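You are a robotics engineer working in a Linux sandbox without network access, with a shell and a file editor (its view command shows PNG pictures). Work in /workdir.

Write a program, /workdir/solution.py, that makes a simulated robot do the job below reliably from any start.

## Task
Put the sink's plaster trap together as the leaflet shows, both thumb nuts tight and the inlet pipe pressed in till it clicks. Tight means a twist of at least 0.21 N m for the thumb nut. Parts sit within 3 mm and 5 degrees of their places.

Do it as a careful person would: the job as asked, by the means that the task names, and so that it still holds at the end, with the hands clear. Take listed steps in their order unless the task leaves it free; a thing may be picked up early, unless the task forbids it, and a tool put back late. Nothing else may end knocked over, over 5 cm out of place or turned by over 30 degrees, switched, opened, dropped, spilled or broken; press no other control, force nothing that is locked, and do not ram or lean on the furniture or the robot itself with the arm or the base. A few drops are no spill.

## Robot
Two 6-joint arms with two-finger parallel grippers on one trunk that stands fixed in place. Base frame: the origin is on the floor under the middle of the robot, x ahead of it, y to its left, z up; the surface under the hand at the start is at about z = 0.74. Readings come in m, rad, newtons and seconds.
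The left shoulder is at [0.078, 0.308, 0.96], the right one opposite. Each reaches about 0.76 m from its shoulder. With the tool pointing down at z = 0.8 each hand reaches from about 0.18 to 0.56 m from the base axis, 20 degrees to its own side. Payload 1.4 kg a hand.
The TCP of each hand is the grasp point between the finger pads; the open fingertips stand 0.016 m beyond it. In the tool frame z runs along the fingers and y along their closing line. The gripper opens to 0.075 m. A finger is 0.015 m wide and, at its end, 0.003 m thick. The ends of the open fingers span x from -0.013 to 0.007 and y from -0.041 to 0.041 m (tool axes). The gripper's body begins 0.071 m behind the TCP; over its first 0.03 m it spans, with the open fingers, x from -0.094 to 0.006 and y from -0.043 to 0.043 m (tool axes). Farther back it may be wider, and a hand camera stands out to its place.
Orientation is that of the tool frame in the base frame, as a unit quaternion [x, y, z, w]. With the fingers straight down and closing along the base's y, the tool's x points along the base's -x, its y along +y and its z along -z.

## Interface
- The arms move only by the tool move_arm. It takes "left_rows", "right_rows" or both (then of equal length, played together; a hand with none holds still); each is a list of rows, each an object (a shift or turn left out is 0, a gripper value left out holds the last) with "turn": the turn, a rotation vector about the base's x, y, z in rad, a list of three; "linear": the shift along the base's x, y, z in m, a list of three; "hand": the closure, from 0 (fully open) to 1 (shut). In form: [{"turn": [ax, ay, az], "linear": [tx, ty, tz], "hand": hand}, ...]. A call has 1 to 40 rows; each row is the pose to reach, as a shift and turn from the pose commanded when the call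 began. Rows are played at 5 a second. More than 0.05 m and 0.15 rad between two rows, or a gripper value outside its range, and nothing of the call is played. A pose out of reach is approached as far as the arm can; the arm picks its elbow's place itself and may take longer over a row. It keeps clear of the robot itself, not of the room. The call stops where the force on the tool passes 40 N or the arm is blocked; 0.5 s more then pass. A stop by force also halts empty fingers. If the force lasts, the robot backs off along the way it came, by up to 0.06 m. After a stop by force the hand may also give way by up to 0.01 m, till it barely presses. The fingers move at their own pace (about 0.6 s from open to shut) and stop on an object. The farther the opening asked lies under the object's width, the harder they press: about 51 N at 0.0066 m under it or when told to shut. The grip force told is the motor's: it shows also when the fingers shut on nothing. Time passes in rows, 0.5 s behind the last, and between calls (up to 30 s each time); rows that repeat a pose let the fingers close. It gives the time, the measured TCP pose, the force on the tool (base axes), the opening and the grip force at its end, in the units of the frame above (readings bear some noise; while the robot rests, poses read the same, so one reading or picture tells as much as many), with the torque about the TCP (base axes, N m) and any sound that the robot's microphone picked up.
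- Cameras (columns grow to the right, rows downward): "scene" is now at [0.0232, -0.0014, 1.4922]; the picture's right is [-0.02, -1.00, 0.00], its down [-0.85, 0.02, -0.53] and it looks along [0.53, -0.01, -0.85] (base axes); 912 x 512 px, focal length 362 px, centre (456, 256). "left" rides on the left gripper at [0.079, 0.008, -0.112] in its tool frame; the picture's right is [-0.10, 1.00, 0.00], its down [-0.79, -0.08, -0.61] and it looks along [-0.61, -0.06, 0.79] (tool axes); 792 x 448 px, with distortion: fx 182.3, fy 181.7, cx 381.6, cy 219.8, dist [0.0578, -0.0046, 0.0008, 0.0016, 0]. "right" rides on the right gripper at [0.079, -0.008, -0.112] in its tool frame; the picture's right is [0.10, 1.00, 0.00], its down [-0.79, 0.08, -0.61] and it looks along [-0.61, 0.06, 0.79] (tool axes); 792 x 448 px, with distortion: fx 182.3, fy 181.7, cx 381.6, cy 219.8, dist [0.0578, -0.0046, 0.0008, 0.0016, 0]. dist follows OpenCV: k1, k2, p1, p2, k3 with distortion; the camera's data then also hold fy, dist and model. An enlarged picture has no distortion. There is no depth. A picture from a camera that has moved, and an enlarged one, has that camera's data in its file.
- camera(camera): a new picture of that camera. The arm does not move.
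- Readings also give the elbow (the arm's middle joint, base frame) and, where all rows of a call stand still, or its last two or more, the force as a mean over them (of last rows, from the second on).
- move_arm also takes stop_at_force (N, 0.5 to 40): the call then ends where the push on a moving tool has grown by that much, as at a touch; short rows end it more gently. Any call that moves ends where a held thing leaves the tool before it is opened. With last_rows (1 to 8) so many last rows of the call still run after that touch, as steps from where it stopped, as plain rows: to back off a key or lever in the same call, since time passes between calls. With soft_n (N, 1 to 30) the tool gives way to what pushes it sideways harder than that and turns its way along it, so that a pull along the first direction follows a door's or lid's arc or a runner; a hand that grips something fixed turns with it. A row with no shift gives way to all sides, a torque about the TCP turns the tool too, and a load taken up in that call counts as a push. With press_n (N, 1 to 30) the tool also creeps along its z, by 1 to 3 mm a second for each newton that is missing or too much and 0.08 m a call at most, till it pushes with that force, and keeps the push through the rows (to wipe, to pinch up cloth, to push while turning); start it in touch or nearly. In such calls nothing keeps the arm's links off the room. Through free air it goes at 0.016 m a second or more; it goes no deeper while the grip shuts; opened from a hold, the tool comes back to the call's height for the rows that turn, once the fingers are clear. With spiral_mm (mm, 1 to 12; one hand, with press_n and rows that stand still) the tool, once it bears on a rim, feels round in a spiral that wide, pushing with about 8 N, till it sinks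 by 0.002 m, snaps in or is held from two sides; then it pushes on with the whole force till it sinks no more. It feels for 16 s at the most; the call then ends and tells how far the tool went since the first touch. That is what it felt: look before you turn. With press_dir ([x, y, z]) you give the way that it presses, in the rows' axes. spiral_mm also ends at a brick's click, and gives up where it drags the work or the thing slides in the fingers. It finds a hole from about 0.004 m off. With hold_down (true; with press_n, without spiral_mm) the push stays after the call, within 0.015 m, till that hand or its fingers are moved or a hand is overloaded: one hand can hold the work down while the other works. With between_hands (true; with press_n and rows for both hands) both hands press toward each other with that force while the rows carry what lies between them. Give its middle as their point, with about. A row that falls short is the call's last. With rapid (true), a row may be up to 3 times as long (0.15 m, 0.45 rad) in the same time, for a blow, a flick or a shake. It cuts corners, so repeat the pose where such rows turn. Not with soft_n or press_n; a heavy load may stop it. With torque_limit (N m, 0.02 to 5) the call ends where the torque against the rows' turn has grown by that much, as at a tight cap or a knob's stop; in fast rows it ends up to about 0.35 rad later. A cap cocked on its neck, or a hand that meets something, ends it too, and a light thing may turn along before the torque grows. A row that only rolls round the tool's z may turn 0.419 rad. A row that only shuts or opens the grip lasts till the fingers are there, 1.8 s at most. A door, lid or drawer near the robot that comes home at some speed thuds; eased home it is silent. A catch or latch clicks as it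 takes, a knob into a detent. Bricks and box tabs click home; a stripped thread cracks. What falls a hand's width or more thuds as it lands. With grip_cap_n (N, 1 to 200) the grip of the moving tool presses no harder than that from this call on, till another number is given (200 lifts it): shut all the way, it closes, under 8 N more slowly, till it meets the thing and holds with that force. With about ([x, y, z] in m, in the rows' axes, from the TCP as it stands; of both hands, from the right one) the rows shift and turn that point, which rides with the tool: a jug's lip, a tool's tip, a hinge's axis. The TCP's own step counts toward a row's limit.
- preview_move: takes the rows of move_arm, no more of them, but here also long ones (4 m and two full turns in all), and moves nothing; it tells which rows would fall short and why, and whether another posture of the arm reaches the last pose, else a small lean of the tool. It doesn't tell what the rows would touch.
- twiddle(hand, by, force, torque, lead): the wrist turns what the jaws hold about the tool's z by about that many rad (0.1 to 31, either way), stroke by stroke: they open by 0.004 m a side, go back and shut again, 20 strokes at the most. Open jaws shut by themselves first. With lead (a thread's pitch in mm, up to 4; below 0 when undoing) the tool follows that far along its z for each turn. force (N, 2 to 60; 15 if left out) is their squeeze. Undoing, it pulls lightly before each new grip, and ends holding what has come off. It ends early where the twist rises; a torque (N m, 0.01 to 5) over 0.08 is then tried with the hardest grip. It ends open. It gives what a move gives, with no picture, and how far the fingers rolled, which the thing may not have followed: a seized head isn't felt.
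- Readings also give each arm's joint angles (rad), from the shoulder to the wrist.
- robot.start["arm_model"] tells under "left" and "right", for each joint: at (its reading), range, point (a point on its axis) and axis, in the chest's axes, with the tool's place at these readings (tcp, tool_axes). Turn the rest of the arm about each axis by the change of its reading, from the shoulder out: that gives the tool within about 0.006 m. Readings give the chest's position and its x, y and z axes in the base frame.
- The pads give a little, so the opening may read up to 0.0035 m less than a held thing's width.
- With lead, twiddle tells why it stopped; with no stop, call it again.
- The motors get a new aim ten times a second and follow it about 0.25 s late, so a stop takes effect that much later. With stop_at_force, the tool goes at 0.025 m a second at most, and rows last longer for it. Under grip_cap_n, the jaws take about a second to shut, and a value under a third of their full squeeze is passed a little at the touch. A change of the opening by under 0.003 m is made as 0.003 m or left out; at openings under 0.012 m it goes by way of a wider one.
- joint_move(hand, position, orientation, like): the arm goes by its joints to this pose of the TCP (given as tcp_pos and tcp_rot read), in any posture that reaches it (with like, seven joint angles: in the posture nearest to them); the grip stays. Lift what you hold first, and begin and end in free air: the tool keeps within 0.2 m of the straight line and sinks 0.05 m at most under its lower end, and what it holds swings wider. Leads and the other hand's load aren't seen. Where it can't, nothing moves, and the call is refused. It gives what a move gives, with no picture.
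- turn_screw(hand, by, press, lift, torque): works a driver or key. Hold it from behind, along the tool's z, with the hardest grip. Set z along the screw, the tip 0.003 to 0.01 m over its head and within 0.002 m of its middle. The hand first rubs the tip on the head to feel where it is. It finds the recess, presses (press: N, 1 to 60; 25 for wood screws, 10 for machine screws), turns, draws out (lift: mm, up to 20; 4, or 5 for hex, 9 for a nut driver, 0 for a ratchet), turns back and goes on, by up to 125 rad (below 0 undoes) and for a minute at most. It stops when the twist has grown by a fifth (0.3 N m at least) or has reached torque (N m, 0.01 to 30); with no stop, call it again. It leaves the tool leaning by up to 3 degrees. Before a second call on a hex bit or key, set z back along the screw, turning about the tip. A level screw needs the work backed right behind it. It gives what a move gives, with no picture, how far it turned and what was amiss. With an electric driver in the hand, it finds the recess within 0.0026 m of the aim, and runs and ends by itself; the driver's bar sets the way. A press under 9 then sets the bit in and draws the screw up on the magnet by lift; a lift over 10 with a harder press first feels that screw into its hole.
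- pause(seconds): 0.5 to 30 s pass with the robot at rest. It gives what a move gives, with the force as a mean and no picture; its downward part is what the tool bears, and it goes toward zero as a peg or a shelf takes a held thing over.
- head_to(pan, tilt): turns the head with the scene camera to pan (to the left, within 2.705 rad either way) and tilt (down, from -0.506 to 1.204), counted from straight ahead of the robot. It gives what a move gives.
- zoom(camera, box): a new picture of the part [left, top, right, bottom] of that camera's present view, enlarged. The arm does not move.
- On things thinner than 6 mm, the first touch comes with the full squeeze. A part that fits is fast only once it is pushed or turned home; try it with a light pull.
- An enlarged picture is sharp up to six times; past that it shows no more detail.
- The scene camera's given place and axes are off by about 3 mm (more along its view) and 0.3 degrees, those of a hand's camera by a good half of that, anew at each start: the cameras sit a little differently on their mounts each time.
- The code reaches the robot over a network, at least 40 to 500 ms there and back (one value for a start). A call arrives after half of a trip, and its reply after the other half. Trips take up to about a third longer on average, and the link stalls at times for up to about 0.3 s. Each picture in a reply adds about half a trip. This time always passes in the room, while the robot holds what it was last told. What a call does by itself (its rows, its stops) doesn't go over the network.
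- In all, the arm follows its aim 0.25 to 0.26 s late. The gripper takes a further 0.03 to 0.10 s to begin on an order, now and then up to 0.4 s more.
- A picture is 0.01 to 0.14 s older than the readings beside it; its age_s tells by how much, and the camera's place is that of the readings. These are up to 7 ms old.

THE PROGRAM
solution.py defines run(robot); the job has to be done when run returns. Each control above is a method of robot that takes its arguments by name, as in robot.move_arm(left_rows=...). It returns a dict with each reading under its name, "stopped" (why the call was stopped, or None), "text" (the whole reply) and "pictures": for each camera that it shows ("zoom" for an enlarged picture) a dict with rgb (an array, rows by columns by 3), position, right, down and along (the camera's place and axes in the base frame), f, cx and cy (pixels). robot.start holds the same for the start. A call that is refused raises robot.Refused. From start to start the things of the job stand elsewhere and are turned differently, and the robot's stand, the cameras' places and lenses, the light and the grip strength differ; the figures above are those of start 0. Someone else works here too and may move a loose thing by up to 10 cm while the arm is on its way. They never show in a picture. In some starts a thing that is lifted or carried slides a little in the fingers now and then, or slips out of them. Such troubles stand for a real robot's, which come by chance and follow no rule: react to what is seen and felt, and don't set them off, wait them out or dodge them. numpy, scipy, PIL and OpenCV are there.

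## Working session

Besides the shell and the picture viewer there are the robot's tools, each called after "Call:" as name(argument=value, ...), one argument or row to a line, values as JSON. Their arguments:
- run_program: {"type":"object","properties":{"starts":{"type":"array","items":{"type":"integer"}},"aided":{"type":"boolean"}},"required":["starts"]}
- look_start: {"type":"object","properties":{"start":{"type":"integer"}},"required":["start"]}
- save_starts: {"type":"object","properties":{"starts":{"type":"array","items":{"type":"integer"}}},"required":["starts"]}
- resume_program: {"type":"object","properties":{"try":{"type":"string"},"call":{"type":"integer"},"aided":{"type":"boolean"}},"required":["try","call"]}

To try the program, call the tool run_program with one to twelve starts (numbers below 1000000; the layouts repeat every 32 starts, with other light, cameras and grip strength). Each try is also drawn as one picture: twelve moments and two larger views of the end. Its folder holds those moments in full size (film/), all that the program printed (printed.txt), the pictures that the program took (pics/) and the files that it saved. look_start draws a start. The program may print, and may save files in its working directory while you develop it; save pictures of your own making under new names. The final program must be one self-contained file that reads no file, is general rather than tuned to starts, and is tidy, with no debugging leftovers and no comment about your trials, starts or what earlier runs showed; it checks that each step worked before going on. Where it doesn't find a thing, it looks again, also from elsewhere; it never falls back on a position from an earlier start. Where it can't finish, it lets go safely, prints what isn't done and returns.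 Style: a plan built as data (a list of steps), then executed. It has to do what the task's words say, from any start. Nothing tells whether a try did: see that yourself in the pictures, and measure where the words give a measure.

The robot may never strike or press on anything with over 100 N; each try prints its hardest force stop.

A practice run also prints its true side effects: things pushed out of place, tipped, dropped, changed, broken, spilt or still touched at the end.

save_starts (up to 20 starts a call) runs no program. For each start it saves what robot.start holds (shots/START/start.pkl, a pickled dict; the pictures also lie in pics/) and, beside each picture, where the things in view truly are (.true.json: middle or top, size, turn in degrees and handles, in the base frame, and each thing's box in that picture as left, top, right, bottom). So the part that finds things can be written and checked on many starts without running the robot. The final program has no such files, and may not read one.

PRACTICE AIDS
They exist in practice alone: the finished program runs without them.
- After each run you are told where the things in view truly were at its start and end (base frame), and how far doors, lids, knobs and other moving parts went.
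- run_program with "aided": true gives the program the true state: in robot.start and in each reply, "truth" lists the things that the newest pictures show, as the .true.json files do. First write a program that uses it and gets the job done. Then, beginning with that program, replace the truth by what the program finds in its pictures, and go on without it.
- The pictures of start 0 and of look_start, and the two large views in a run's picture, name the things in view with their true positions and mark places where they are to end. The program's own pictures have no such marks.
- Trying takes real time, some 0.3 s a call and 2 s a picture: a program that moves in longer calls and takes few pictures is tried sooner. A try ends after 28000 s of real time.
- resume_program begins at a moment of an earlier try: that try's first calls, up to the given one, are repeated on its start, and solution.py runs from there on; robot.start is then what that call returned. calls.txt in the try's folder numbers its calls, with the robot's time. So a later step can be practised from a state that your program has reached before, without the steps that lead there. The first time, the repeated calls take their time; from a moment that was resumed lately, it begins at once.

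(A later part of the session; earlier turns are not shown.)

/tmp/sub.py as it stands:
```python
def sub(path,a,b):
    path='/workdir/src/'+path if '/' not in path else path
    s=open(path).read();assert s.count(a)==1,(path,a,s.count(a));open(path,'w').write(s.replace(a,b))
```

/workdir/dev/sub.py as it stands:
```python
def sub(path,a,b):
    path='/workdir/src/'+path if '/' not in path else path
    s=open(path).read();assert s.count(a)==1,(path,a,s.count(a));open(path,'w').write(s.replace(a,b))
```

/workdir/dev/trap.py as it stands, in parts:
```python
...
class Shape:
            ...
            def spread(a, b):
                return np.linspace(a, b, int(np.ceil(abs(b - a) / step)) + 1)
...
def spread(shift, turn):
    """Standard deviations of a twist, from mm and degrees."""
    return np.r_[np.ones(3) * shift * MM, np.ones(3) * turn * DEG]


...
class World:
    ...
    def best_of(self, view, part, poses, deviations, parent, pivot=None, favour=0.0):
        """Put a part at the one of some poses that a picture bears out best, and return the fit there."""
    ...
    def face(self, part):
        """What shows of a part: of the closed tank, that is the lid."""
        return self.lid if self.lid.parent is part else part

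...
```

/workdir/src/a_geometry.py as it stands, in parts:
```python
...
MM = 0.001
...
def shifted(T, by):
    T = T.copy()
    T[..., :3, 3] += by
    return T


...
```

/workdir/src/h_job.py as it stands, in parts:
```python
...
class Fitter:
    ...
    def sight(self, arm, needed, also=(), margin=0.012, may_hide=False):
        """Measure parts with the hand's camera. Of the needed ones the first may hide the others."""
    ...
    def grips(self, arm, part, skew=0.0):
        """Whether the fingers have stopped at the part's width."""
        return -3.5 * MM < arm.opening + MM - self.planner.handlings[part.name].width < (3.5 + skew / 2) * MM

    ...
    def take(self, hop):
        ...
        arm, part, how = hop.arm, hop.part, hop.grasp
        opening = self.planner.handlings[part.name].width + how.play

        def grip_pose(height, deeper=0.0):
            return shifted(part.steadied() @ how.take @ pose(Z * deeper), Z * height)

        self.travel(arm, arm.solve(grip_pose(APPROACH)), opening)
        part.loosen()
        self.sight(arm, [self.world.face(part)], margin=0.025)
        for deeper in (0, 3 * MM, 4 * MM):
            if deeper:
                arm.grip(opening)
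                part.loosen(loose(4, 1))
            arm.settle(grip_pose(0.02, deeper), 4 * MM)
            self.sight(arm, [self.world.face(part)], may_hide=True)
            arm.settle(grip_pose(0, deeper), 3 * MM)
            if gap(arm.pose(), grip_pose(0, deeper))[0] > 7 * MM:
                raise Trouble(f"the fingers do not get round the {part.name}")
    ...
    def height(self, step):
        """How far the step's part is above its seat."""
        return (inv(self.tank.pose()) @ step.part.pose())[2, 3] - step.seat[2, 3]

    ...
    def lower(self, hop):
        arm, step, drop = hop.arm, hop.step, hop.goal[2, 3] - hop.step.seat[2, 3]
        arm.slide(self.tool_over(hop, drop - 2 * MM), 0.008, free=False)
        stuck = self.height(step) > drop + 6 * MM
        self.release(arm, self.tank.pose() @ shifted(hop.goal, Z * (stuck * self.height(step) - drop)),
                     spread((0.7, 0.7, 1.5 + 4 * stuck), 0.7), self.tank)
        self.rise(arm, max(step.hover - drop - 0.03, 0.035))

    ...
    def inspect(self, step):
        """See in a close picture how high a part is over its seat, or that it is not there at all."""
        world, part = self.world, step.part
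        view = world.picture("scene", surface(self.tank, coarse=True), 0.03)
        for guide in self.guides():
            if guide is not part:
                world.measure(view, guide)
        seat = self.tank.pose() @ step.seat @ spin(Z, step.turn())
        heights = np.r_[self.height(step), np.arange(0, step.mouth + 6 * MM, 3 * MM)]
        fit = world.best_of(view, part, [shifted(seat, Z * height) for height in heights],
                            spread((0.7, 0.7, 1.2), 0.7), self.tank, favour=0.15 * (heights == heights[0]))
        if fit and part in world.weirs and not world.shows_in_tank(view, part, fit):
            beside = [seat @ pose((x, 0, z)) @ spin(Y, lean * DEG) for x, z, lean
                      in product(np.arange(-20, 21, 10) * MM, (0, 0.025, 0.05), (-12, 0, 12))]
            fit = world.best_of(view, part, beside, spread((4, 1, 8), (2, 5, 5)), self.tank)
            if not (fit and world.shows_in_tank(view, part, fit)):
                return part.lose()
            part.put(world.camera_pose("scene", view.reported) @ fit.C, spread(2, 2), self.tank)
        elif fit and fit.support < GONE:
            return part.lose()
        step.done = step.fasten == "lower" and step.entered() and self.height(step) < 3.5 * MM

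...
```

```bash
cd /workdir/dev; ls ../runs | tail -30; cat ov.sh; cat lg.py | head -40
```

```text
046_start332
046_start333
047_start327
048_start327
049_start330
050_start320
050_start327
050_start334
050_start335
050_start336
050_start337
050_start338
050_start339
050_start340
050_start341
050_start342
050_start343
051_start338
052_start344
052_start345
052_start346
052_start347
052_start353
052_start354
052_start356
052_start358
052_start359
052_start361
052_start363
052_start364
#!/bin/bash
# ov.sh run: troubles per start
for d in /workdir/runs/$1*; do echo -n "${d##*/}: hops $(grep -c '^HOP' $d/log.txt) done $(grep -c ^Done $d/log.txt) "; awk '{if(match($0,/#[0-9]+/)) n=substr($0,RSTART,RLENGTH)} /^Trying again/{sub(/Trying again: (the )?/,""); if($0!=p) printf "| %s %s ",n,$0; p=$0} /^HOP/{p=""} /Error|Refused/{print} /^FINAL/&&/False/{print}' $d/log.txt; echo; done
"""lg.py run [from-call [to-call]] [-v]: the log, without the routine lines"""
import sys,re,glob
args=[a for a in sys.argv[1:] if a[0]!='-'];verbose='-v' in sys.argv;brief='-b' in sys.argv
for path in sorted(glob.glob('/workdir/runs/'+args[0]+'*/log.txt')):
    print('==',path.split('/')[-2]);n=0;lo=int(args[1]) if len(args)>1 else 0;hi=int(args[2]) if len(args)>2 else 1e9;sect=''
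    for l in open(path):
        l=l.rstrip();m=re.search(r'#(\d+)|CHECKPOINT (\d+)',l);s=l.strip()
        if m: n=int(m.group(1) or m.group(2))
        if not lo<=n<=hi: continue
        if re.fullmatch('[A-Z_]+',s): sect=s
        if not verbose:
            if s.startswith(('known','offsets','AT #')) or re.fullmatch('[A-Z_]+',s): continue
            if s.startswith('. #'):
                m=re.search(r'sup (\S+) shown (\S+) d \[(.*)\] r (\S+)',s)
                if not m or brief or (float(m.group(1))>.35 and max(abs(float(x)) for x in m.group(3).split())<5): continue
            elif s.startswith(('go','slide','grip','shake','bear')) and 'STOP' not in s and 'ound' not in s and (brief or sect not in('SEAT','ENTER','SCREW','PRESS','TIGHTEN','START_THREAD')): continue
            if s.startswith('HOP'): s=re.sub(r' q\[[^\]]*\]','',s)
            if s.startswith('> '): print(s[2:],end=' ');continue
            if s.startswith('CHECK'): print('ck',n,end='  ');continue
        print(re.sub(r' +',' ',s if not verbose else l).replace('[ ','[')[:200 if not s.startswith('known') else 600])
```

```bash
cd /workdir/dev; grep -n -E "^HOP|^Done|^Trying" ../runs/052_start344/log.txt | cut -c1-150 | head -30
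```

```text
53:HOP left lid take(371.7 105.1 765.1 y-83.5 t0.0) q[ 36.  41.  99.  39.  89. -47.] spare 135 -> spot (335.0 315.0 740.0 y-90.0 t0.0) q[  5.  22. 133
87:HOP left tank take(491.9 106.5 826.7 y4.6 t9.9) q[22. 52. 62. 56. 94. 27.] spare 47 -> spot (355.0 60.0 740.0 y-85.4 t0.0) q[ 45.  21. 113.  38.  9
119:HOP left green weir take(488.9 333.1 800.5 y0.0 t10.0) q[-6. 44. 83. 42. 87. -6.] spare 92 -> seat (359.3 6.2 744.0 y-85.4 t0.0) q[42. 40. 89. 42.
193:Done: slide the green weir into its slots.
195:HOP left yellow weir take(489.5 253.3 810.5 y-0.3 t10.0) q[ 5. 43. 82. 43. 91.  4.] spare 91 -> seat (356.5 46.3 744.2 y-84.8 t0.1) q[38. 33. 99. 
270:HOP left yellow weir take(353.1 46.0 837.5 y5.2 t9.9) q[38. 30. 97. 44. 96. 43.] spare 95 -> seat (356.4 46.3 744.2 y-84.8 t0.1) q[38. 33. 99. 39.
281:Trying again: the fingers miss the yellow weir.
331:HOP left blue weir take(489.6 293.1 820.5 y-0.3 t10.1) q[ 0. 41. 82. 45. 90. -1.] spare 90 -> seat (352.6 87.1 744.2 y-84.8 t0.1) q[ 33.  27. 107.
403:Done: slide the blue weir into its slots.
439:HOP right yellow weir take(353.0 46.0 836.8 y5.2 t10.0) q[49. 46. 71. 55. 97. 44.] spare 63 -> seat (356.3 46.2 744.3 y-84.8 t0.1) q[49. 48. 74. 5
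499:HOP left yellow weir take(353.0 45.9 830.7 y5.3 t10.0) q[38. 31. 97. 43. 96. 43.] spare 90 -> seat (356.3 46.1 744.3 y-84.8 t0.1) q[38. 33. 99. 39
559:HOP left yellow weir take(353.0 45.9 826.0 y5.3 t10.0) q[38. 31. 98. 42. 96. 43.] spare 87 -> seat (356.3 46.1 744.2 y-84.7 t0.1) q[38. 33. 99. 39
619:HOP left yellow weir take(353.0 45.8 821.9 y5.3 t10.0) q[38. 32. 98. 41. 96. 43.] spare 84 -> seat (356.3 46.1 744.2 y-84.7 t0.1) q[38. 33. 99. 39
679:HOP left yellow weir take(353.0 45.8 820.9 y5.3 t10.0) q[38. 32. 98. 41. 96. 43.] spare 84 -> seat (356.3 46.1 744.2 y-84.7 t0.1) q[38. 33. 99. 39
739:HOP left yellow weir take(353.0 45.8 817.2 y5.3 t10.0) q[38. 32. 99. 40. 96. 43.] spare 81 -> seat (356.3 46.1 744.2 y-84.7 t0.1) q[38. 33. 99. 39
798:Done: slide the yellow weir into its slots.
800:HOP right basket take(604.6 -95.7 813.9 y16.4 t30.1) q[22. 57. 58. 33. 93.  5.] spare 38 -> seat (349.4 120.8 744.1 y95.3 t0.1) q[ 53.  45.  80.  
850:Done: stand the basket in its ring.
852:HOP left lid take(335.0 315.0 765.0 y-90.0 t0.0) q[  4.  22. 132.  24.  89. -86.] spare 87 -> seat (355.1 59.0 824.2 y-84.7 t0.1) q[ 42.  35.  88.
902:Done: put the lid on.
904:HOP right first nut take(357.8 -149.5 759.5 y-0.0 t0.0) q[ 25.  37. 107.  34.  89.  25.] spare 77 -> seat (291.4 53.2 828.3 y50.3 t0.0) q[57. 48. 
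1265:Done: run the first nut down.
1281:HOP left tank take(416.6 65.6 827.5 y5.6 t0.1) q[29. 48. 71. 60. 90. 34.] spare 63 -> spot (380.0 240.0 740.0 y-84.4 t0.0) q[ 5. 41. 82. 55. 89. 
1320:HOP left second nut take(382.2 -66.4 759.5 y-135.0 t0.0) q[ 53.  61.  62.  56.  89. -82.] spare 46 -> seat (445.0 243.6 828.0 y-9.0 t0.1) q[ 7. 4
1679:Done: run the second nut down and tighten it.
1695:HOP left first nut take(327.9 233.8 848.8 y-9.9 t0.1) q[ 12.  17. 115.  47.  90.   2.] spare 110 -> seat (329.9 233.5 827.5 y-9.9 t0.1) q[ 12.  1
1754:Done: tighten the first nut.
1756:HOP right pipe take(474.7 -112.7 766.7 y11.6 t44.8) q[ 19.  35. 121. -21.  75.   5.] spare 157 -> spot (310.0 35.0 740.0 y-60.0 t0.0) q[ 34.  42.
1784:HOP left pipe take(311.7 32.0 800.0 y-45.0 t0.0) q[45. 39. 93. 47. 89.  0.] spare 82 -> seat (388.1 300.0 828.6 y-40.0 t0.1) q[  3.  22.  98.  58
1838:Done: press the inlet pipe in.
```

```bash
cd /workdir/dev; sed -n 240,300p ../runs/052_start344/log.txt | cut -c1-190; echo ......; sed -n 420,500p ../runs/052_start344/log.txt | cut -c1-190
```

```text
  . #105 scene yellow weir: sup 0.84 shown 0.67 d [-0.   0.3  0.2] r 1.1
  . #105 scene yellow weir: sup 0.85 shown 0.58 d [-0.9  0.2 -1.1] r 1.2
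  . #105 scene yellow weir: sup 0.82 shown 0.59 d [-0.5  0.2 -0.6] r 1.2
  . #105 scene yellow weir: sup 0.80 shown 0.63 d [-0.2  0.1  0.9] r 2.2
  . #105 scene yellow weir: sup 0.79 shown 0.63 d [-0.7  0.  -1.2] r 1.2
  . #105 scene yellow weir: sup 0.75 shown 0.72 d [ 0.2 -0.5  0.5] r 0.8
  . #105 scene yellow weir: sup 0.73 shown 0.74 d [-0.6 -0.5 -0.9] r 0.9
  . #105 scene yellow weir: sup 0.72 shown 0.73 d [-0.8 -0.5 -1.9] r 0.8
  . #105 scene yellow weir: sup 0.69 shown 0.77 d [-0.3 -0.4 -0.7] r 0.9
  . #105 scene yellow weir: sup 0.68 shown 0.78 d [ 0.1 -0.4 -0.4] r 1.0
  . #105 scene yellow weir: sup 0.67 shown 0.78 d [ 0.1 -0.3 -0.3] r 1.2
  . #105 scene yellow weir: sup 0.65 shown 0.80 d [ 0.1 -0.4 -0.3] r 1.2
  . #105 scene yellow weir: sup 0.65 shown 0.80 d [ 0.1 -0.4 -0.4] r 1.2
  . #105 scene yellow weir: sup 0.63 shown 0.82 d [ 0.1 -0.5 -0.4] r 1.2
  . #105 scene yellow weir: sup 0.62 shown 0.84 d [ 0.1 -0.6 -0.5] r 1.3
  . #105 scene yellow weir: sup 0.61 shown 0.86 d [ 0.2 -0.7 -0.7] r 1.2
  . #105 scene yellow weir: sup 0.60 shown 0.87 d [ 0.2 -0.8 -0.8] r 1.2
  . #105 scene yellow weir: sup 0.59 shown 0.90 d [ 1.1 -0.8  0.7] r 1.3
  . #105 scene yellow weir: sup 0.57 shown 0.89 d [ 0.2 -0.8 -0.6] r 1.3
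  . #105 scene yellow weir: sup 0.58 shown 0.89 d [-0.5 -1.1 -2.3] r 1.2
  . #105 scene yellow weir: sup 0.55 shown 0.94 d [ 0.4 -1.  -0.9] r 1.3
  . #105 scene yellow weir: sup 0.54 shown 0.94 d [ 0.4 -1.1 -1. ] r 1.3
  . #105 scene yellow weir: sup 0.53 shown 0.96 d [ 0.4 -1.1 -1. ] r 1.3
  . #105 scene yellow weir: sup 0.52 shown 0.98 d [ 0.5 -1.2 -1. ] r 1.3
  . #105 scene yellow weir: sup 0.51 shown 1.00 d [ 0.1 -1.2 -0.9] r 1.3
  . #105 scene yellow weir: sup 0.49 shown 1.00 d [ 0.7 -1.  -0.5] r 1.4
  . #105 scene yellow weir: sup 0.48 shown 1.00 d [ 0.9 -1.  -0.2] r 1.4
  . #105 scene yellow weir: sup 0.71 shown 0.74 d [-1.1 -0.5 -2.5] r 0.8
off yellow weir 28.7 False
AT #105 11:28:43 cpu 36
HOP left yellow weir take(353.1 46.0 837.5 y5.2 t9.9) q[38. 30. 97. 44. 96. 43.] spare 95 -> seat (356.4 46.3 744.2 y-84.8 t0.1) q[38. 33. 99. 39. 96. 43.] spare 77
  TAKE
    go #106 l at [353.1  44.4 880.5] err [-0.  -1.6 -2. ] F [0.4 0.2 1.4] w 26.9
    anchor #106 l at [353.1  44.4 880.5] err [-0.  -1.6 -2. ] behind [ 0.1  0.2  0.6 -0.2  0.5  0.3] lead [-0.1 -0.1 -0.2  0.  -0.  -0.1]
    . #107 left yellow weir: sup 0.59 shown 0.80 d [-1.  -0.2 -2.7] r 1.4
    slide #108 l at [352.2  47.1 857.9] err [-0.5  0.6  1.3] F [ 0.3 -0.5  1.9] w 26.9
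    . #109 left yellow weir: sup 0.47 shown 0.68 d [-3.3  1.5 -1.1] r 1.0
    slide #110 l at [351.8  50.3 837.5] err [-0.1  2.8  1.4] F [ 1.8 -0.8  0.9] w 26.9
    shake #111 l at [352.6  47.8 837.2] err [0.3 0.6 0.7] F [-1.5  0.8 -0.1] w 26.9
    grip #112 l at [352.2  48.3 837.4] err [-0.   1.   1.1] F [-0.6  1.4 -1.2] w 0.0
    TROUBLE take the fingers miss the yellow weir
Trying again: the fingers miss the yellow weir.
WITHDRAW
  grip #113 l at [353.1  47.9 837.4] err [0.9 0.6 1. ] F [-0.3  1.1 -0.6] w 12.0
  go #115 l at [ 188.   456.  1039.2] err [-0.1 -0.3  2.1] F [ 1.   1.1 -0.2] w 12.0
  anchor #115 l at [ 188.   456.  1039.2] err [-0.1 -0.3  2.1] behind [-0.7 -0.5  0.7  0.1 -0.7 -0.6] lead [-0.2 -0.  -0.1 -0.  -0.1 -0.1]
CHECKPOINT 115
STOCK
  . #116 scene tank: sup 0.64 shown 0.94 d [ 0. -0.  0.] r 0.1
  . #116 scene lid: sup 0.55 shown 1.00 d [ 0.7  1.2 -0. ] r 0.1
  . #116 scene blue weir: sup 0.61 shown 0.84 d [-0.   0.  -0.2] r 0.1
  . #116 scene basket: sup 0.71 shown 1.00 d [ 0.1  0.  -0.2] r 0.0
  . #116 scene first nut: sup 0.75 shown 1.00 d [ 0.1 -0.  -0.1] r 0.0
  . #116 scene second nut: sup 0.71 shown 0.52 d [ 0.   0.2 -0. ] r 0.0
  . #116 scene pipe: sup 0.60 shown 1.00 d [ 0.2 -0.  -0.2] r 0.1
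known tank(355.2 59.2 740.2 y-84.8 t0.1) lid(335.0 315.0 740.0 y-90.0 t0.0) blue weir(493.1 293.5 746.0 y89.7 t0.3) yellow weir(356.2 45.5 772.2 y-85.0 t1.6) green weir(360.1 5.4 744.3 y-84.
INSPECT
  . #117 scene tank: sup 0.63 shown 0.94 d [-0.1 -0.   0.2] r 0.0
  . #117 scene yellow weir: sup 0.72 shown 0.76 d [-1.  -0.5 -2.1] r 0.8
  . #117 scene yellow weir: sup 0.83 shown 0.67 d [0.3 0.4 0.8] r 1.1
  . #117 scene yellow weir: sup 0.83 shown 0.67 d [-0.4  0.3 -0.4] r 1.1
......
  . #138 scene yellow weir: sup 0.63 shown 0.81 d [ 0.1 -0.4 -0.4] r 1.0
  . #138 scene yellow weir: sup 0.63 shown 0.80 d [ 0.1 -0.4 -0.4] r 1.2
  . #138 scene yellow weir: sup 0.62 shown 0.83 d [ 0.1 -0.5 -0.5] r 1.1
  . #138 scene yellow weir: sup 0.59 shown 0.84 d [ 0.1 -0.5 -0.4] r 1.2
  . #138 scene yellow weir: sup 0.59 shown 0.86 d [ 0.2 -0.6 -0.7] r 1.2
  . #138 scene yellow weir: sup 0.58 shown 0.87 d [ 0.1 -0.6 -0.5] r 1.2
  . #138 scene yellow weir: sup 0.58 shown 0.89 d [ 1.1 -0.7  0.8] r 1.2
  . #138 scene yellow weir: sup 0.57 shown 0.89 d [ 0.3 -0.8 -0.6] r 1.3
  . #138 scene yellow weir: sup 0.56 shown 0.90 d [-0.5 -0.9 -2.1] r 1.2
  . #138 scene yellow weir: sup 0.54 shown 0.94 d [ 0.3 -0.9 -0.8] r 1.3
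  . #138 scene yellow weir: sup 0.53 shown 0.94 d [ 0.3 -0.9 -0.8] r 1.3
  . #138 scene yellow weir: sup 0.51 shown 0.96 d [ 0.4 -1.  -0.9] r 1.3
  . #138 scene yellow weir: sup 0.51 shown 0.98 d [ 0.4 -0.9 -0.7] r 1.3
  . #138 scene yellow weir: sup 0.50 shown 1.00 d [ 0.1 -0.9 -0.9] r 1.4
  . #138 scene yellow weir: sup 0.48 shown 1.00 d [ 1.1 -0.8  0.1] r 1.4
  . #138 scene yellow weir: sup 0.47 shown 1.00 d [ 0.4 -1.  -0.8] r 1.4
  . #138 scene yellow weir: sup 0.71 shown 0.73 d [-1.2 -0.6 -2.1] r 0.5
off yellow weir 27.9 False
AT #138 11:30:09 cpu 42
HOP right yellow weir take(353.0 46.0 836.8 y5.2 t10.0) q[49. 46. 71. 55. 97. 44.] spare 63 -> seat (356.3 46.2 744.3 y-84.8 t0.1) q[49. 48. 74. 50. 97. 44.] spare 69
  TAKE
    go #139 r at [352.1  46.9 883.3] err [-0.9  0.9  1.5] F [-0.7 -2.1  0.4] w 26.9
    anchor #139 r at [352.1  46.9 883.3] err [-0.9  0.9  1.5] behind [ 0.1  0.8 -0.2 -0.7  0.1  0.1] lead [ 0.   0.1 -0.1  0.  -0.2 -0.1]
    . #140 right yellow weir: sup 0.67 shown 0.70 d [ 0.8 -1.  -9.6] r 0.8
    slide #141 r at [352.   45.1 852.5] err [-0.8 -0.2 -1.8] F [0.8 0.7 1.4] w 26.9
    . #142 right yellow weir: sup 0.59 shown 0.64 d [ 2.1 -0.8 -8.6] r 2.0
    slide #143 r at [350.7  44.4 832.8] err [-1.5 -0.8 -0.1] F [-0.2  0.7  1.2] w 26.9
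    grip #144 r at [350.8  44.3 831.9] err [-1.3 -0.8 -0.6] F [ 0.4 -0.6  1.7] w 3.6
  LOWER
    slide #145 r at [350.4  44.9 829.2] err [-0.3 -0.7 24.2] F [-2.9 -4.7 10.8] w 3.6 in tank (13.5 -0.1 25.9 y0.3 t0.5)
    RELEASE
      grip #146 r at [350.7  44.  831.5] err [ 0.  -1.5 26.8] F [-0.6 -1.2  0.3] w 14.4
go #148 r at [ 205.1 -470.9 1036.1] err [ 1.9 -0.5 -0.8] F [ 2.9 -2.5  2.2] w 14.4
anchor #148 r at [ 205.1 -470.9 1036.1] err [ 1.9 -0.5 -0.8] behind [-0.5 -0.7  0.2  0.7 -0.6 -0.5] lead [-0.1  0.1 -0.1  0.1 -0.2 -0.2]
WITHDRAW
CHECKPOINT 148
STOCK
  . #149 scene tank: sup 0.60 shown 0.91 d [ 0.1 -1.  -0.1] r 0.2
  . #149 scene lid: sup 0.55 shown 1.00 d [ 0.6  1.1 -0. ] r 0.1
  . #149 scene basket: sup 0.70 shown 1.00 d [ 0.1 -0.  -0.2] r 0.0
  . #149 scene first nut: sup 0.75 shown 1.00 d [ 0.1 -0.  -0.1] r 0.0
  . #149 scene second nut: sup 0.73 shown 0.52 d [ 0.1  0.1 -0. ] r 0.0
  . #149 scene pipe: sup 0.61 shown 1.00 d [ 0.2 -0.  -0.1] r 0.1
known tank(355.1 59.2 740.2 y-84.8 t0.1) lid(335.0 315.0 740.0 y-90.0 t0.0) blue weir(352.6 87.1 744.2 y-84.8 t0.1) yellow weir(356.4 46.3 766.2 y-84.4 t0.1) green weir(360.1 5.4 744.3 y-84.
INSPECT
  . #150 scene tank: sup 0.61 shown 0.91 d [ 0.  -1.   0.1] r 0.1
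  . #150 scene yellow weir: sup 0.71 shown 0.70 d [ 0.1 -0.6 -0. ] r 0.9
  . #150 scene yellow weir: sup 0.78 shown 0.54 d [ 0.4 -0.2  1.1] r 0.9
  . #150 scene yellow weir: sup 0.80 shown 0.61 d [ 0.1 -0.3  0.5] r 0.9
  . #150 scene yellow weir: sup 0.79 shown 0.63 d [ 0.  -0.3  0.3] r 0.9
  . #150 scene yellow weir: sup 0.77 shown 0.64 d [ 0.2 -0.4  0.7] r 0.9
  . #150 scene yellow weir: sup 0.76 shown 0.65 d [-0.5 -0.5 -0.8] r 1.0
  . #150 scene yellow weir: sup 0.74 shown 0.67 d [ 0.2 -0.5  0.3] r 1.0
  . #150 scene yellow weir: sup 0.75 shown 0.67 d [-0.6 -0.6 -1.1] r 1.0
  . #150 scene yellow weir: sup 0.70 shown 0.67 d [ 0.3 -0.6  0.4] r 1.0
  . #150 scene yellow weir: sup 0.71 shown 0.71 d [-0.5 -0.7 -1. ] r 1.0
  . #150 scene yellow weir: sup 0.69 shown 0.71 d [-0.9 -0.8 -1.4] r 1.0
  . #150 scene yellow weir: sup 0.66 shown 0.77 d [ 0.1 -1.1  0.1] r 0.3
  . #150 scene yellow weir: sup 0.63 shown 0.72 d [ 0.4 -0.8  0.3] r 1.0
  . #150 scene yellow weir: sup 0.62 shown 0.73 d [-0.1 -0.9 -0.2] r 1.0
  . #150 scene yellow weir: sup 0.64 shown 0.78 d [-0.6 -1.1 -0.9] r 0.9
  . #150 scene yellow weir: sup 0.61 shown 0.77 d [ 0.2 -1.  -0.1] r 1.0
  . #150 scene yellow weir: sup 0.58 shown 0.79 d [ 0.2 -1.  -0.1] r 1.1
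  . #150 scene yellow weir: sup 0.58 shown 0.81 d [ 0.1 -1.1 -0.2] r 1.0
  . #150 scene yellow weir: sup 0.59 shown 0.86 d [ 0.2 -1.2 -0.3] r 1.0
  . #150 scene yellow weir: sup 0.57 shown 0.87 d [ 0.2 -1.1 -0.4] r 1.1
  . #150 scene yellow weir: sup 0.58 shown 0.90 d [ 1.  -1.2  1. ] r 1.0
  . #150 scene yellow weir: sup 0.57 shown 0.89 d [ 0.2 -1.3 -0.5] r 1.0
  . #150 scene yellow weir: sup 0.56 shown 0.90 d [-0.6 -1.3 -2. ] r 1.1
  . #150 scene yellow weir: sup 0.54 shown 0.94 d [ 0.3 -1.3 -0.5] r 1.2
  . #150 scene yellow weir: sup 0.53 shown 0.94 d [ 0.4 -1.5 -0.4] r 1.1
  . #150 scene yellow weir: sup 0.52 shown 0.96 d [ 0.4 -1.5 -0.6] r 1.1
  . #150 scene yellow weir: sup 0.50 shown 0.98 d [ 0.4 -1.4 -0.4] r 1.2
  . #150 scene yellow weir: sup 0.50 shown 1.00 d [ 0.2 -1.6 -1. ] r 1.1
  . #150 scene yellow weir: sup 0.48 shown 1.00 d [ 0.9 -1.6 -0.2] r 1.1
  . #150 scene yellow weir: sup 0.49 shown 1.00 d [ 0.1 -1.8 -1.2] r 1.1
  . #150 scene yellow weir: sup 0.71 shown 0.70 d [ 0.1 -0.6 -0. ] r 0.9
off yellow weir 21.9 False
AT #150 11:30:45 cpu 44
HOP left yellow weir take(353.0 45.9 830.7 y5.3 t10.0) q[38. 31. 97. 43. 96. 43.] spare 90 -> seat (356.3 46.1 744.3 y-84.8 t0.1) q[38. 33. 99. 39. 96. 43.] spare 77
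  TAKE
```

```bash
cd /workdir/dev; cp -r ../src src_bak_1215; python3 - <<'EOF'
from sub import sub
sub('h_job.py','''        self.sight(arm, [self.world.face(part)], margin=0.025)
''','''        self.sight(arm, [self.world.face(part)], margin=0.025, may_hide=self.troubles > 0)
''')
sub('h_job.py','''        stuck = self.height(step) > drop + 6 * MM
''','''        stuck = self.grips(arm, step.part) and self.height(step) > drop + 6 * MM
''')
sub('h_job.py','''        fit = world.best_of(view, part, [shifted(seat, Z * height) for height in heights],
                            spread((0.7, 0.7, 1.2), 0.7), self.tank, favour=0.15 * (heights == heights[0]))
''','''        fit = world.best_of(view, part, [shifted(seat, Z * height) for height in heights], spread((0.7, 0.7, 1.2), 0.7),
                            self.tank, favour=np.select([heights == heights[0], heights == 0], [0.15, 0.1]))
''')
EOF
python3 build.py; cat build.py; cat ../src/a_geometry.py | head -60
```

```text
2284 lines
"""build.py [dev]: concatenates src/*.py into /workdir/dev/trap.py; with 'final' also into solution.py"""
import glob,sys
text='\n\n'.join(open(f).read().rstrip('\n')+'\n' for f in sorted(glob.glob('/workdir/src/*.py')))
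open('/workdir/dev/trap.py','w').write(text)
if 'final' in sys.argv: open('/workdir/solution.py','w').write(text)
print(len(text.splitlines()),'lines')
"""Assemble the plaster trap: weirs, strainer basket, lid, thumb nuts and inlet pipe.

Parts are found and measured by fitting their edges to the pictures. Every carry is planned
against a height map of the table, and every fit is aimed by looking at the held part and
its seat in the same pictures. Lengths are in metres unless a name or a docstring says mm.
"""
import re
from contextlib import suppress
from dataclasses import dataclass, field, replace
from functools import cache
from itertools import product

import cv2
import numpy as np
from scipy import ndimage
from scipy.spatial import distance
from scipy.spatial.transform import Rotation

MM = 0.001
DEG = np.pi / 180
TABLE = 0.74
X, Y, Z = np.eye(3)


class Trouble(Exception):
    """A step could not be carried out as planned."""


# ---------------------------------------------------------------- rigid motions

def pose(shift=(0, 0, 0), turn=(0, 0, 0)):
    """Homogeneous transform from a shift and a rotation vector."""
    T = np.eye(4)
    T[:3, :3] = cv2.Rodrigues(np.array(turn, float))[0]
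    T[:3, 3] = shift
    return T


def spin(axis, angle):
    """A turn about an axis through the origin, or a stack of them for an array of angles."""
    x, y, z = axis
    K = np.array([[0, -z, y, 0], [z, 0, -x, 0], [-y, x, 0, 0], [0, 0, 0, 0]])
    angle = np.asarray(angle, float)[..., None, None]
    return np.eye(4) + np.sin(angle) * K + (1 - np.cos(angle)) * (K @ K)


def from_axes(x, y, z, origin):
    T = np.eye(4)
    T[:3] = np.column_stack([x, y, z, origin])
    u, _, v = np.linalg.svd(T[:3, :3])
    T[:3, :3] = u @ v
    return T


def inv(T):
    return np.linalg.inv(T)


def twist(x):
    return pose(x[:3], x[3:])
```

```bash
cd /workdir; sed -n 60,163p src/a_geometry.py; cat src/b_shapes.py
```

```text
    return pose(x[:3], x[3:])


def untwist(T):
    return np.r_[T[:3, 3], Rotation.from_matrix(T[:3, :3]).as_rotvec()]


def apply(T, points):
    """Transform points by one pose or by a stack of poses."""
    points = np.asarray(points, float)
    shift = T[..., None, :3, 3] if points.ndim > 1 else T[..., :3, 3]
    return points @ np.swapaxes(T[..., :3, :3], -1, -2) + shift


def shifted(T, by):
    T = T.copy()
    T[..., :3, 3] += by
    return T


def gap(A, B):
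    """Distance and angle between two poses."""
    x = untwist(inv(A) @ B)
    return np.linalg.norm(x[:3]), np.linalg.norm(x[3:])


def between(A, B, share):
    turn = Rotation.from_matrix(B[:3, :3] @ A[:3, :3].T).as_rotvec()
    T = pose(turn=turn * share) @ A
    T[:3, 3] = A[:3, 3] + share * (B[:3, 3] - A[:3, 3])
    return T


def yaw_of(T):
    return np.arctan2(T[..., 1, 0], T[..., 0, 0])


def tilt_of(T):
    return np.arccos(np.clip(T[..., 2, 2], -1, 1))


def on_table(x, y, yaw=0.0):
    return pose((x, y, TABLE), Z * yaw)


# ---------------------------------------------------------------- arm kinematics

BASE = np.array([0.06, -0.3, 0.96])
SHOULDER, UPPER_ARM, WRIST_LINK = 0.02, 0.264, 0.074
FOREARM, FOREARM_BEND = np.hypot(0.06, 0.245), np.arctan2(0.06, 0.245)
TCP_OFFSET = np.array([0.044, 0.0, 0.1663])
JOINT_MIN = np.array([-2.583, -1.536, 0.035, -1.536, 0.035, -2.059])
JOINT_MAX = np.array([3.019, 2.059, 3.054, 1.536, 3.107, 2.059])
DECK_CORNER = np.array([0.162, 0.848])
HAND_BALLS = np.array([(-29, 0, -54, 78), (86, 0, -110, 28), (-44, 0, -200, 80)]) * MM
MIRROR = np.diag([1.0, -1.0, 1.0, 1.0])
SIDES = ("left", "right")


def links(side, q):
    """Poses of the shoulder, elbow, wrist and tool for six joint angles, or for rows of them."""
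    q = np.transpose(q)
    shoulder = shifted(spin(Z, q[0]), BASE) @ shifted(spin(Y, q[1]), X * SHOULDER)
    elbow = shoulder @ shifted(spin(Y, q[2]), Z * UPPER_ARM)
    wrist = elbow @ shifted(spin(Y, q[3]), (-0.06, 0, 0.245))
    tool = wrist @ shifted(spin(X, q[4] - np.pi / 2), Z * WRIST_LINK) @ spin(Z, q[5]) @ pose(TCP_OFFSET)
    frames = np.array([shoulder, elbow, wrist, tool])
    return MIRROR @ frames @ MIRROR if side == "left" else frames


def forward(side, q):
    return links(side, q)[3]


def body_gap(T):
    """How far the right hand at T stays from the robot's deck and from its own shoulder."""
    balls = apply(T, HAND_BALLS[:, :3])
    deck = np.linalg.norm(np.maximum(balls[..., ::2] - DECK_CORNER, 0), axis=-1) - HAND_BALLS[:, 3]
    return np.minimum(deck.min(-1), np.linalg.norm(balls[..., 2, :] - BASE, axis=-1) - 0.19)


def inverse(side, T):
    """Joint angles for a tool pose (or a stack of them), and by what length it is within reach."""
    if side == "left":
        T = MIRROR @ T @ MIRROR
    R = T[..., :3, :3]
    centre = T[..., :3, 3] - R @ TCP_OFFSET - BASE
    heading = np.arctan2(centre[..., 1], centre[..., 0])
    c, s = np.cos(heading), np.sin(heading)
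    across = c[..., None] * R[..., 1, :] - s[..., None] * R[..., 0, :]
    pitch = np.arctan2(c * R[..., 0, 2] + s * R[..., 1, 2], R[..., 2, 2])
    pitch = np.where(pitch < -1, pitch + 2 * np.pi, pitch)
    out = np.hypot(centre[..., 0], centre[..., 1]) - SHOULDER - WRIST_LINK * np.sin(pitch)
    up = centre[..., 2] - WRIST_LINK * np.cos(pitch)
    reach = np.hypot(out, up)
    bend = np.arccos(np.clip(
        (reach ** 2 - UPPER_ARM ** 2 - FOREARM ** 2) / (2 * UPPER_ARM * FOREARM), -1, 1))
    shoulder = np.arctan2(out, up) - np.arctan2(
        FOREARM * np.sin(bend), UPPER_ARM + FOREARM * np.cos(bend))
    elbow = bend + FOREARM_BEND
    q = np.stack([heading, shoulder, elbow, pitch - shoulder - elbow,
                  np.arccos(np.clip(across[..., 2], -1, 1)),
                  np.arctan2(across[..., 0], across[..., 1])], -1)
    return q, np.minimum(UPPER_ARM + FOREARM - reach, body_gap(T))
# ---------------------------------------------------------------- shapes

ROUND = 24


class Shape:
    """Solids, which hide and obstruct things, and edges, which show in pictures. Built in mm."""

    def __init__(self, step=4, middle=(0, 0, 0), symmetry=1):
        self.step, self.middle = step * MM, np.array(middle) * MM
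        self.symmetry = symmetry
        self.boxes, self.tubes, self.lines, self.circles = [], [], [], []
        self.marks = {}
        self.clouds = {}

    def turn_between(self, A, B):
        """The angle between two poses, leaving out turns that make no difference to the shape."""
        if self.symmetry == ROUND:
            return tilt_of(inv(A) @ B)
        return min(gap(A @ spin(Z, 2 * np.pi * k / self.symmetry), B)[1] for k in range(self.symmetry))

    def line(self, a, b):
        self.lines.append((np.array(a) * MM, np.array(b) * MM))

    def outline(self, *corners):
        for a, b in zip(corners, corners[1:] + corners[:1]):
            self.line(a, b)

    def wire(self, x, y, z):
        for i, j in product((0, 1), repeat=2):
            self.line((x[0], y[i], z[j]), (x[1], y[i], z[j]))
            self.line((x[i], y[0], z[j]), (x[i], y[1], z[j]))
            self.line((x[i], y[j], z[0]), (x[i], y[j], z[1]))

    def box(self, x, y, z, edges=True):
        self.boxes.append(np.sort([x, y, z], 1).T * MM)
        if edges:
            self.wire(x, y, z)

    def circle(self, centre, axis, radius):
        self.circles.append((np.array(centre) * MM, axis, radius * MM))

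    def tube(self, foot, axis, length, radius, bore=0.0, rims=(0, 1), mouths=()):
        """A cylinder; rims and mouths name the ends whose outer and inner circles show."""
        self.tubes.append((np.array(foot) * MM, axis, length * MM, radius * MM, bore * MM))
        for ends, r in ((rims, radius), (mouths, bore)):
            for end in ends:
                self.circle(foot + np.eye(3)[axis] * length * end, axis, r)

    def mark(self, colour, points):
        """Points at which a picture should show the given colour class."""
        self.marks[colour] = np.array(list(points), float) * MM

    def edges(self, eye, step):
        """Points along the edges and outlines that can be seen from eye, with their directions."""
        lines = list(self.lines)
        for foot, axis, length, radius, _ in self.tubes:
            along = np.eye(3)[axis]
            out = (eye - foot) * (1 - along)
            ratio = min(radius / np.linalg.norm(out), 0.999)
            out /= np.linalg.norm(out)
            for side in (-1, 1):
                p = foot + radius * (out * ratio + side * np.cross(along, out) * np.sqrt(1 - ratio ** 2))
                lines.append((p, p + along * length))
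        a, b = np.array(lines).transpose(1, 0, 2)
        length = np.linalg.norm(b - a, axis=1)
        count = np.rint(length / step).astype(int)
        which = np.repeat(np.arange(len(a)), count)
        share = (np.arange(len(which)) - (np.cumsum(count) - count)[which] + 0.5) / count[which]
        points = [a[which] + share[:, None] * (b - a)[which]]
        directions = [((b - a) / length[:, None])[which]]
        for centre, axis, radius in self.circles:
            angle = np.linspace(0, 2 * np.pi, max(8, int(2 * np.pi * radius / step)), endpoint=False)
            radial = np.roll(np.stack([0 * angle, np.cos(angle), np.sin(angle)], 1), axis, 1)
            points.append(centre + radius * radial)
            directions.append(np.cross(np.eye(3)[axis], radial))
        points, directions = np.vstack(points), np.vstack(directions)
        shown = ~self.hides(points, eye)
        return points[shown], directions[shown]

    def hides(self, points, eye):
        """Which of the points the solids hide from eye."""
        ray = eye - points
        far = np.linalg.norm(ray, axis=1)
        ray /= far[:, None]
        ray[np.abs(ray) < 1e-9] = 1e-9
        hidden = np.zeros(len(points), bool)
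        if self.boxes:
            a, b = (np.array(self.boxes).transpose(1, 0, 2)[:, :, None] - points) / ray
            inside = (np.minimum(np.maximum(a, b).min(2), far) - np.maximum(np.minimum(a, b).max(2), 0))
            hidden |= (inside > 0.3 * MM).any(0)
        for foot, axis, length, radius, bore in self.tubes:
            p, flat = points - foot, 1 - np.eye(3)[axis]
            a, b = -p[:, axis] / ray[:, axis], (length - p[:, axis]) / ray[:, axis]
            A, B, C = ray ** 2 @ flat, (ray * p) @ flat, p ** 2 @ flat
            root = np.sqrt(np.maximum(B * B - A * (C - (radius - 0.1 * MM) ** 2), 0))
            enter = np.maximum(np.maximum(np.minimum(a, b), (-B - root) / A), 0)
            leave = np.minimum(np.minimum(np.maximum(a, b), (-B + root) / A), far)
            widest = np.maximum(A * enter ** 2 + 2 * B * enter, A * leave ** 2 + 2 * B * leave) + C
            hidden |= (leave - enter > 0.3 * MM) & (widest > (bore + 0.1 * MM) ** 2)
        return hidden

    def cloud(self, step):
        """Points all over the surface of the solids."""
        if step not in self.clouds:
            def spread(a, b):
                return np.linspace(a, b, int(np.ceil(abs(b - a) / step)) + 1)
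            points = []
            for low, high in self.boxes:
                grid = np.array(list(product(*map(spread, low, high))))
                points.append(grid[((grid == low) | (grid == high)).any(1)])
            for foot, axis, length, radius, bore in self.tubes:
                for r in spread(bore, radius):
                    angle = np.linspace(0, 2 * np.pi, max(8, int(2 * np.pi * r / step)), endpoint=False)
                    for h in spread(0, length):
                        ring = np.stack([h + 0 * angle, r * np.cos(angle), r * np.sin(angle)], 1)
                        points.append(foot + np.roll(ring, axis, 1))
            self.clouds[step] = np.vstack(points)
        return self.clouds[step]


def ring_of(radius, z, count=8, x=0):
    return [(x + radius * np.cos(a), radius * np.sin(a), z)
            for a in np.arange(count) * 2 * np.pi / count]


SLOTS = {"blue": -28, "yellow": 13, "green": 54}
WEIR_HEIGHTS = {"blue": 76, "yellow": 66, "green": 56}
RACK_SLOTS = (-40, 0, 40)
FLOOR, RIM, STUD_TOP, STUD_Y, INLET_X, RACK_FLOOR = 4, 84, 104, 64, -62, 6
LID_THICKNESS, COLLAR_TOP, NUT_HEIGHT = 4, 20, 16


def tank_shape():
    """Origin under the middle of the body, x towards the outlet."""
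    s = Shape(5, (0, 0, 60))
    s.wire((-96.7, 96.7), (-51.7, 51.7), (0.3, 83.6))
    s.wire((-93.1, 93.1), (-48.1, 48.1), (FLOOR, 83.6))
    s.box((-96.7, 96.7), (-51.7, 51.7), (0.3, FLOOR), edges=False)
    for side in (-1, 1):
        s.box((side * 93.1, side * 96.7), (-51.7, 51.7), (0.3, 83.6), edges=False)
        s.box((-96.7, 96.7), (side * 48.1, side * 51.7), (0.3, 83.6), edges=False)
        s.box((-13.6, 13.6), (side * 51.7, side * 75.5), (72.5, 83.5))
        s.tube((0, side * STUD_Y, 83.5), 2, STUD_TOP - 83.5, 2.3, rims=(1,))
        for slot, face in product(SLOTS.values(), (-1, 1)):
            s.box((slot + 3 * face, slot + 7.1 * face), (side * 42.2, side * 48.1), (FLOOR, 76.3))
    s.tube((INLET_X, 0, FLOOR), 2, 9.4, 25.1, 21.5, rims=(1,), mouths=(1,))
    s.tube((96.7, 0, 52), 0, 12.2, 19.8)
    s.tube((108.9, 0, 52), 0, 15, 16, 12.6, mouths=(1,))
    s.outline((-48, -51.7, 25), (48, -51.7, 25), (48, -51.7, 45), (-48, -51.7, 45))
    s.mark("dark", product((-75, -45, -10, 30, 75), (-28, 0, 28), (RIM,)))
    return s


def weir_shape(colour, margin=0):
    """Origin under the middle, x across the plate."""
    height = WEIR_HEIGHTS[colour]
    s = Shape(3, (0, 0, height / 2), 2)
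    s.box((-2.5 - margin, 2.5 + margin), (-47 - margin, 47 + margin), (-margin, height + margin))
    s.mark(colour, product((0,), (-40, -20, 0, 20, 40), (height - 1, height - 10, height - 25)))
    return s


def rack_shape():
    s = Shape(4, (0, 0, 10), 2)
    for x in ((-56, -43.1), (-36.9, -3.1), (3.1, 36.9), (43.1, 56)):
        s.box(x, (-35.5, 35.5), (0, 21))
    return s


def basket_shape():
    s = Shape(2.5, (0, 0, 38), ROUND)
    s.tube((0, 0, 0), 2, 63, 21, rims=(0,))
    s.tube((0, 0, 63), 2, 13, 24, 18, mouths=(1,))
    s.mark("red", ring_of(21, 75, 12))
    return s


def lid_shape():
    """Origin under the middle, with the axes of the tank that it closes."""
    s = Shape(4, (0, 0, 8))
    s.box((-97, 97), (-52, 52), (0, LID_THICKNESS))
    for side in (-1, 1):
        s.box((-14, 14), (side * 52, side * 76), (0, LID_THICKNESS))
        s.circle((0, side * STUD_Y, LID_THICKNESS), 2, 3.8)
    s.box((-23, 43), (-6.2, 6.2), (LID_THICKNESS, 25.7))
    s.tube((INLET_X, 0, LID_THICKNESS), 2, COLLAR_TOP - LID_THICKNESS, 20.4, 16.5, mouths=(0, 1))
    s.mark("dark", [(x, 0, 16) for x in (-15, 0, 15, 35)] + ring_of(18.5, 14, 4, INLET_X)
           + list(product((-8, 8), (-66, 66), (LID_THICKNESS,))))
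    s.mark("pale", product((-80, -35, 35, 80), (-40, 40), (LID_THICKNESS,)))
    return s


def nut_shape():
    s = Shape(1.5, (0, 0, NUT_HEIGHT / 2), ROUND)
    s.tube((0, 0, 0), 2, 4, 8, 3.3, rims=())
    s.tube((0, 0, 4), 2, NUT_HEIGHT - 4, 14, 3.3, mouths=(1,))
    s.mark("dark", ring_of(8, 4) + [(0, 0, 0)])
    return s


def pipe_shape():
    """Origin in the middle of the narrow end, z towards the wide end."""
    s = Shape(2.5, (0, 0, 29), ROUND)
    s.tube((0, 0, 0), 2, 40, 16, 13.4, rims=(0,), mouths=(0,))
    s.tube((0, 0, 40), 2, 18, 21, 16, mouths=(1,))
    s.mark("pale", ring_of(8, 22, 4) + ring_of(8, 34, 4))
    return s


LEAFLET_LEAN = 29 * DEG


def leaflet_shape():
    """Origin in the middle of the lower edge, x along it, z up the leaning board."""
    s = Shape(12, (0, 0, 150))
    s.box((-210, 210), (0, 45), (0, 304), edges=False)
    s.outline((-210, 0, 0), (210, 0, 0), (210, 0, 304), (-210, 0, 304))
    s.outline((-201, 0, 7), (201, 0, 7), (201, 0, 273), (-201, 0, 273))
    s.line((-201, 0, 140), (201, 0, 140))
    s.line((0, 0, 7), (0, 0, 273))
    s.mark("pale", product((-190, -110, -90, -10, 10, 90, 110, 190), (0,), (16, 148)))
    return s


FINGER_STATIONS = ((16, -10, 5, 3), (6, -14, 7, 4), (-8, -26, 7, 8), (-25, -44, 7, 15),
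                   (-42, -64, 7, 22), (-60, -92, 7, 28))


@cache
def hand_shape(opening, with_camera):
    """The gripper at an opening in mm, as blocks in the tool frame."""
    s, half = Shape(), opening / 2
    for side in (-1, 1):
        for (z1, *_), (z0, back, front, thick) in zip(FINGER_STATIONS, FINGER_STATIONS[1:]):
            s.box((back, front), (side * (half - 0.5), side * (half + thick)), (z0, z1 + 1), False)
    s.box((-94, 10), (-half - 30, half + 30), (-75, -58), False)
    s.box((-94, 10), (-45, 45), (-101, -75), False)
    s.box((-78, -10), (-34, 34), (-275, -101), False)
    if with_camera:
        s.box((-10, 75), (-14, 14), (-136, -116), False)
        s.box((62, 101), (-24, 24), (-146, -110), False)
    return s


def link_shape(x, z):
    s = Shape()
    s.box(x, (-36, 36), z, False)
    return s


LINK_SHAPES = (link_shape((-36, 36), (0, 300)), link_shape((-90, 30), (-30, 260)),
               link_shape((-36, 36), (-30, 100)))


@cache
def finger_points(opening):
    """Points on the fingers at an opening in mm, close enough to feel out narrow gaps."""
    stations = np.array(FINGER_STATIONS, float)[::-1]
    points = []
    for z in (16, 10, 3, -5, -14, -24, -35, -47):
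        back, front, thick = (np.interp(z, stations[:, 0], column) for column in stations.T[1:])
        for x in np.linspace(back, front, int((front - back) / 8) + 2):
            points += [(x, side * (opening / 2 + out), z) for side in (-1, 1) for out in (0, thick)]
    return np.array(points) * MM


@cache
def palm_points(opening):
    points = hand_shape(opening, True).cloud(22 * MM)
    return points[points[:, 2] < -55 * MM]
```

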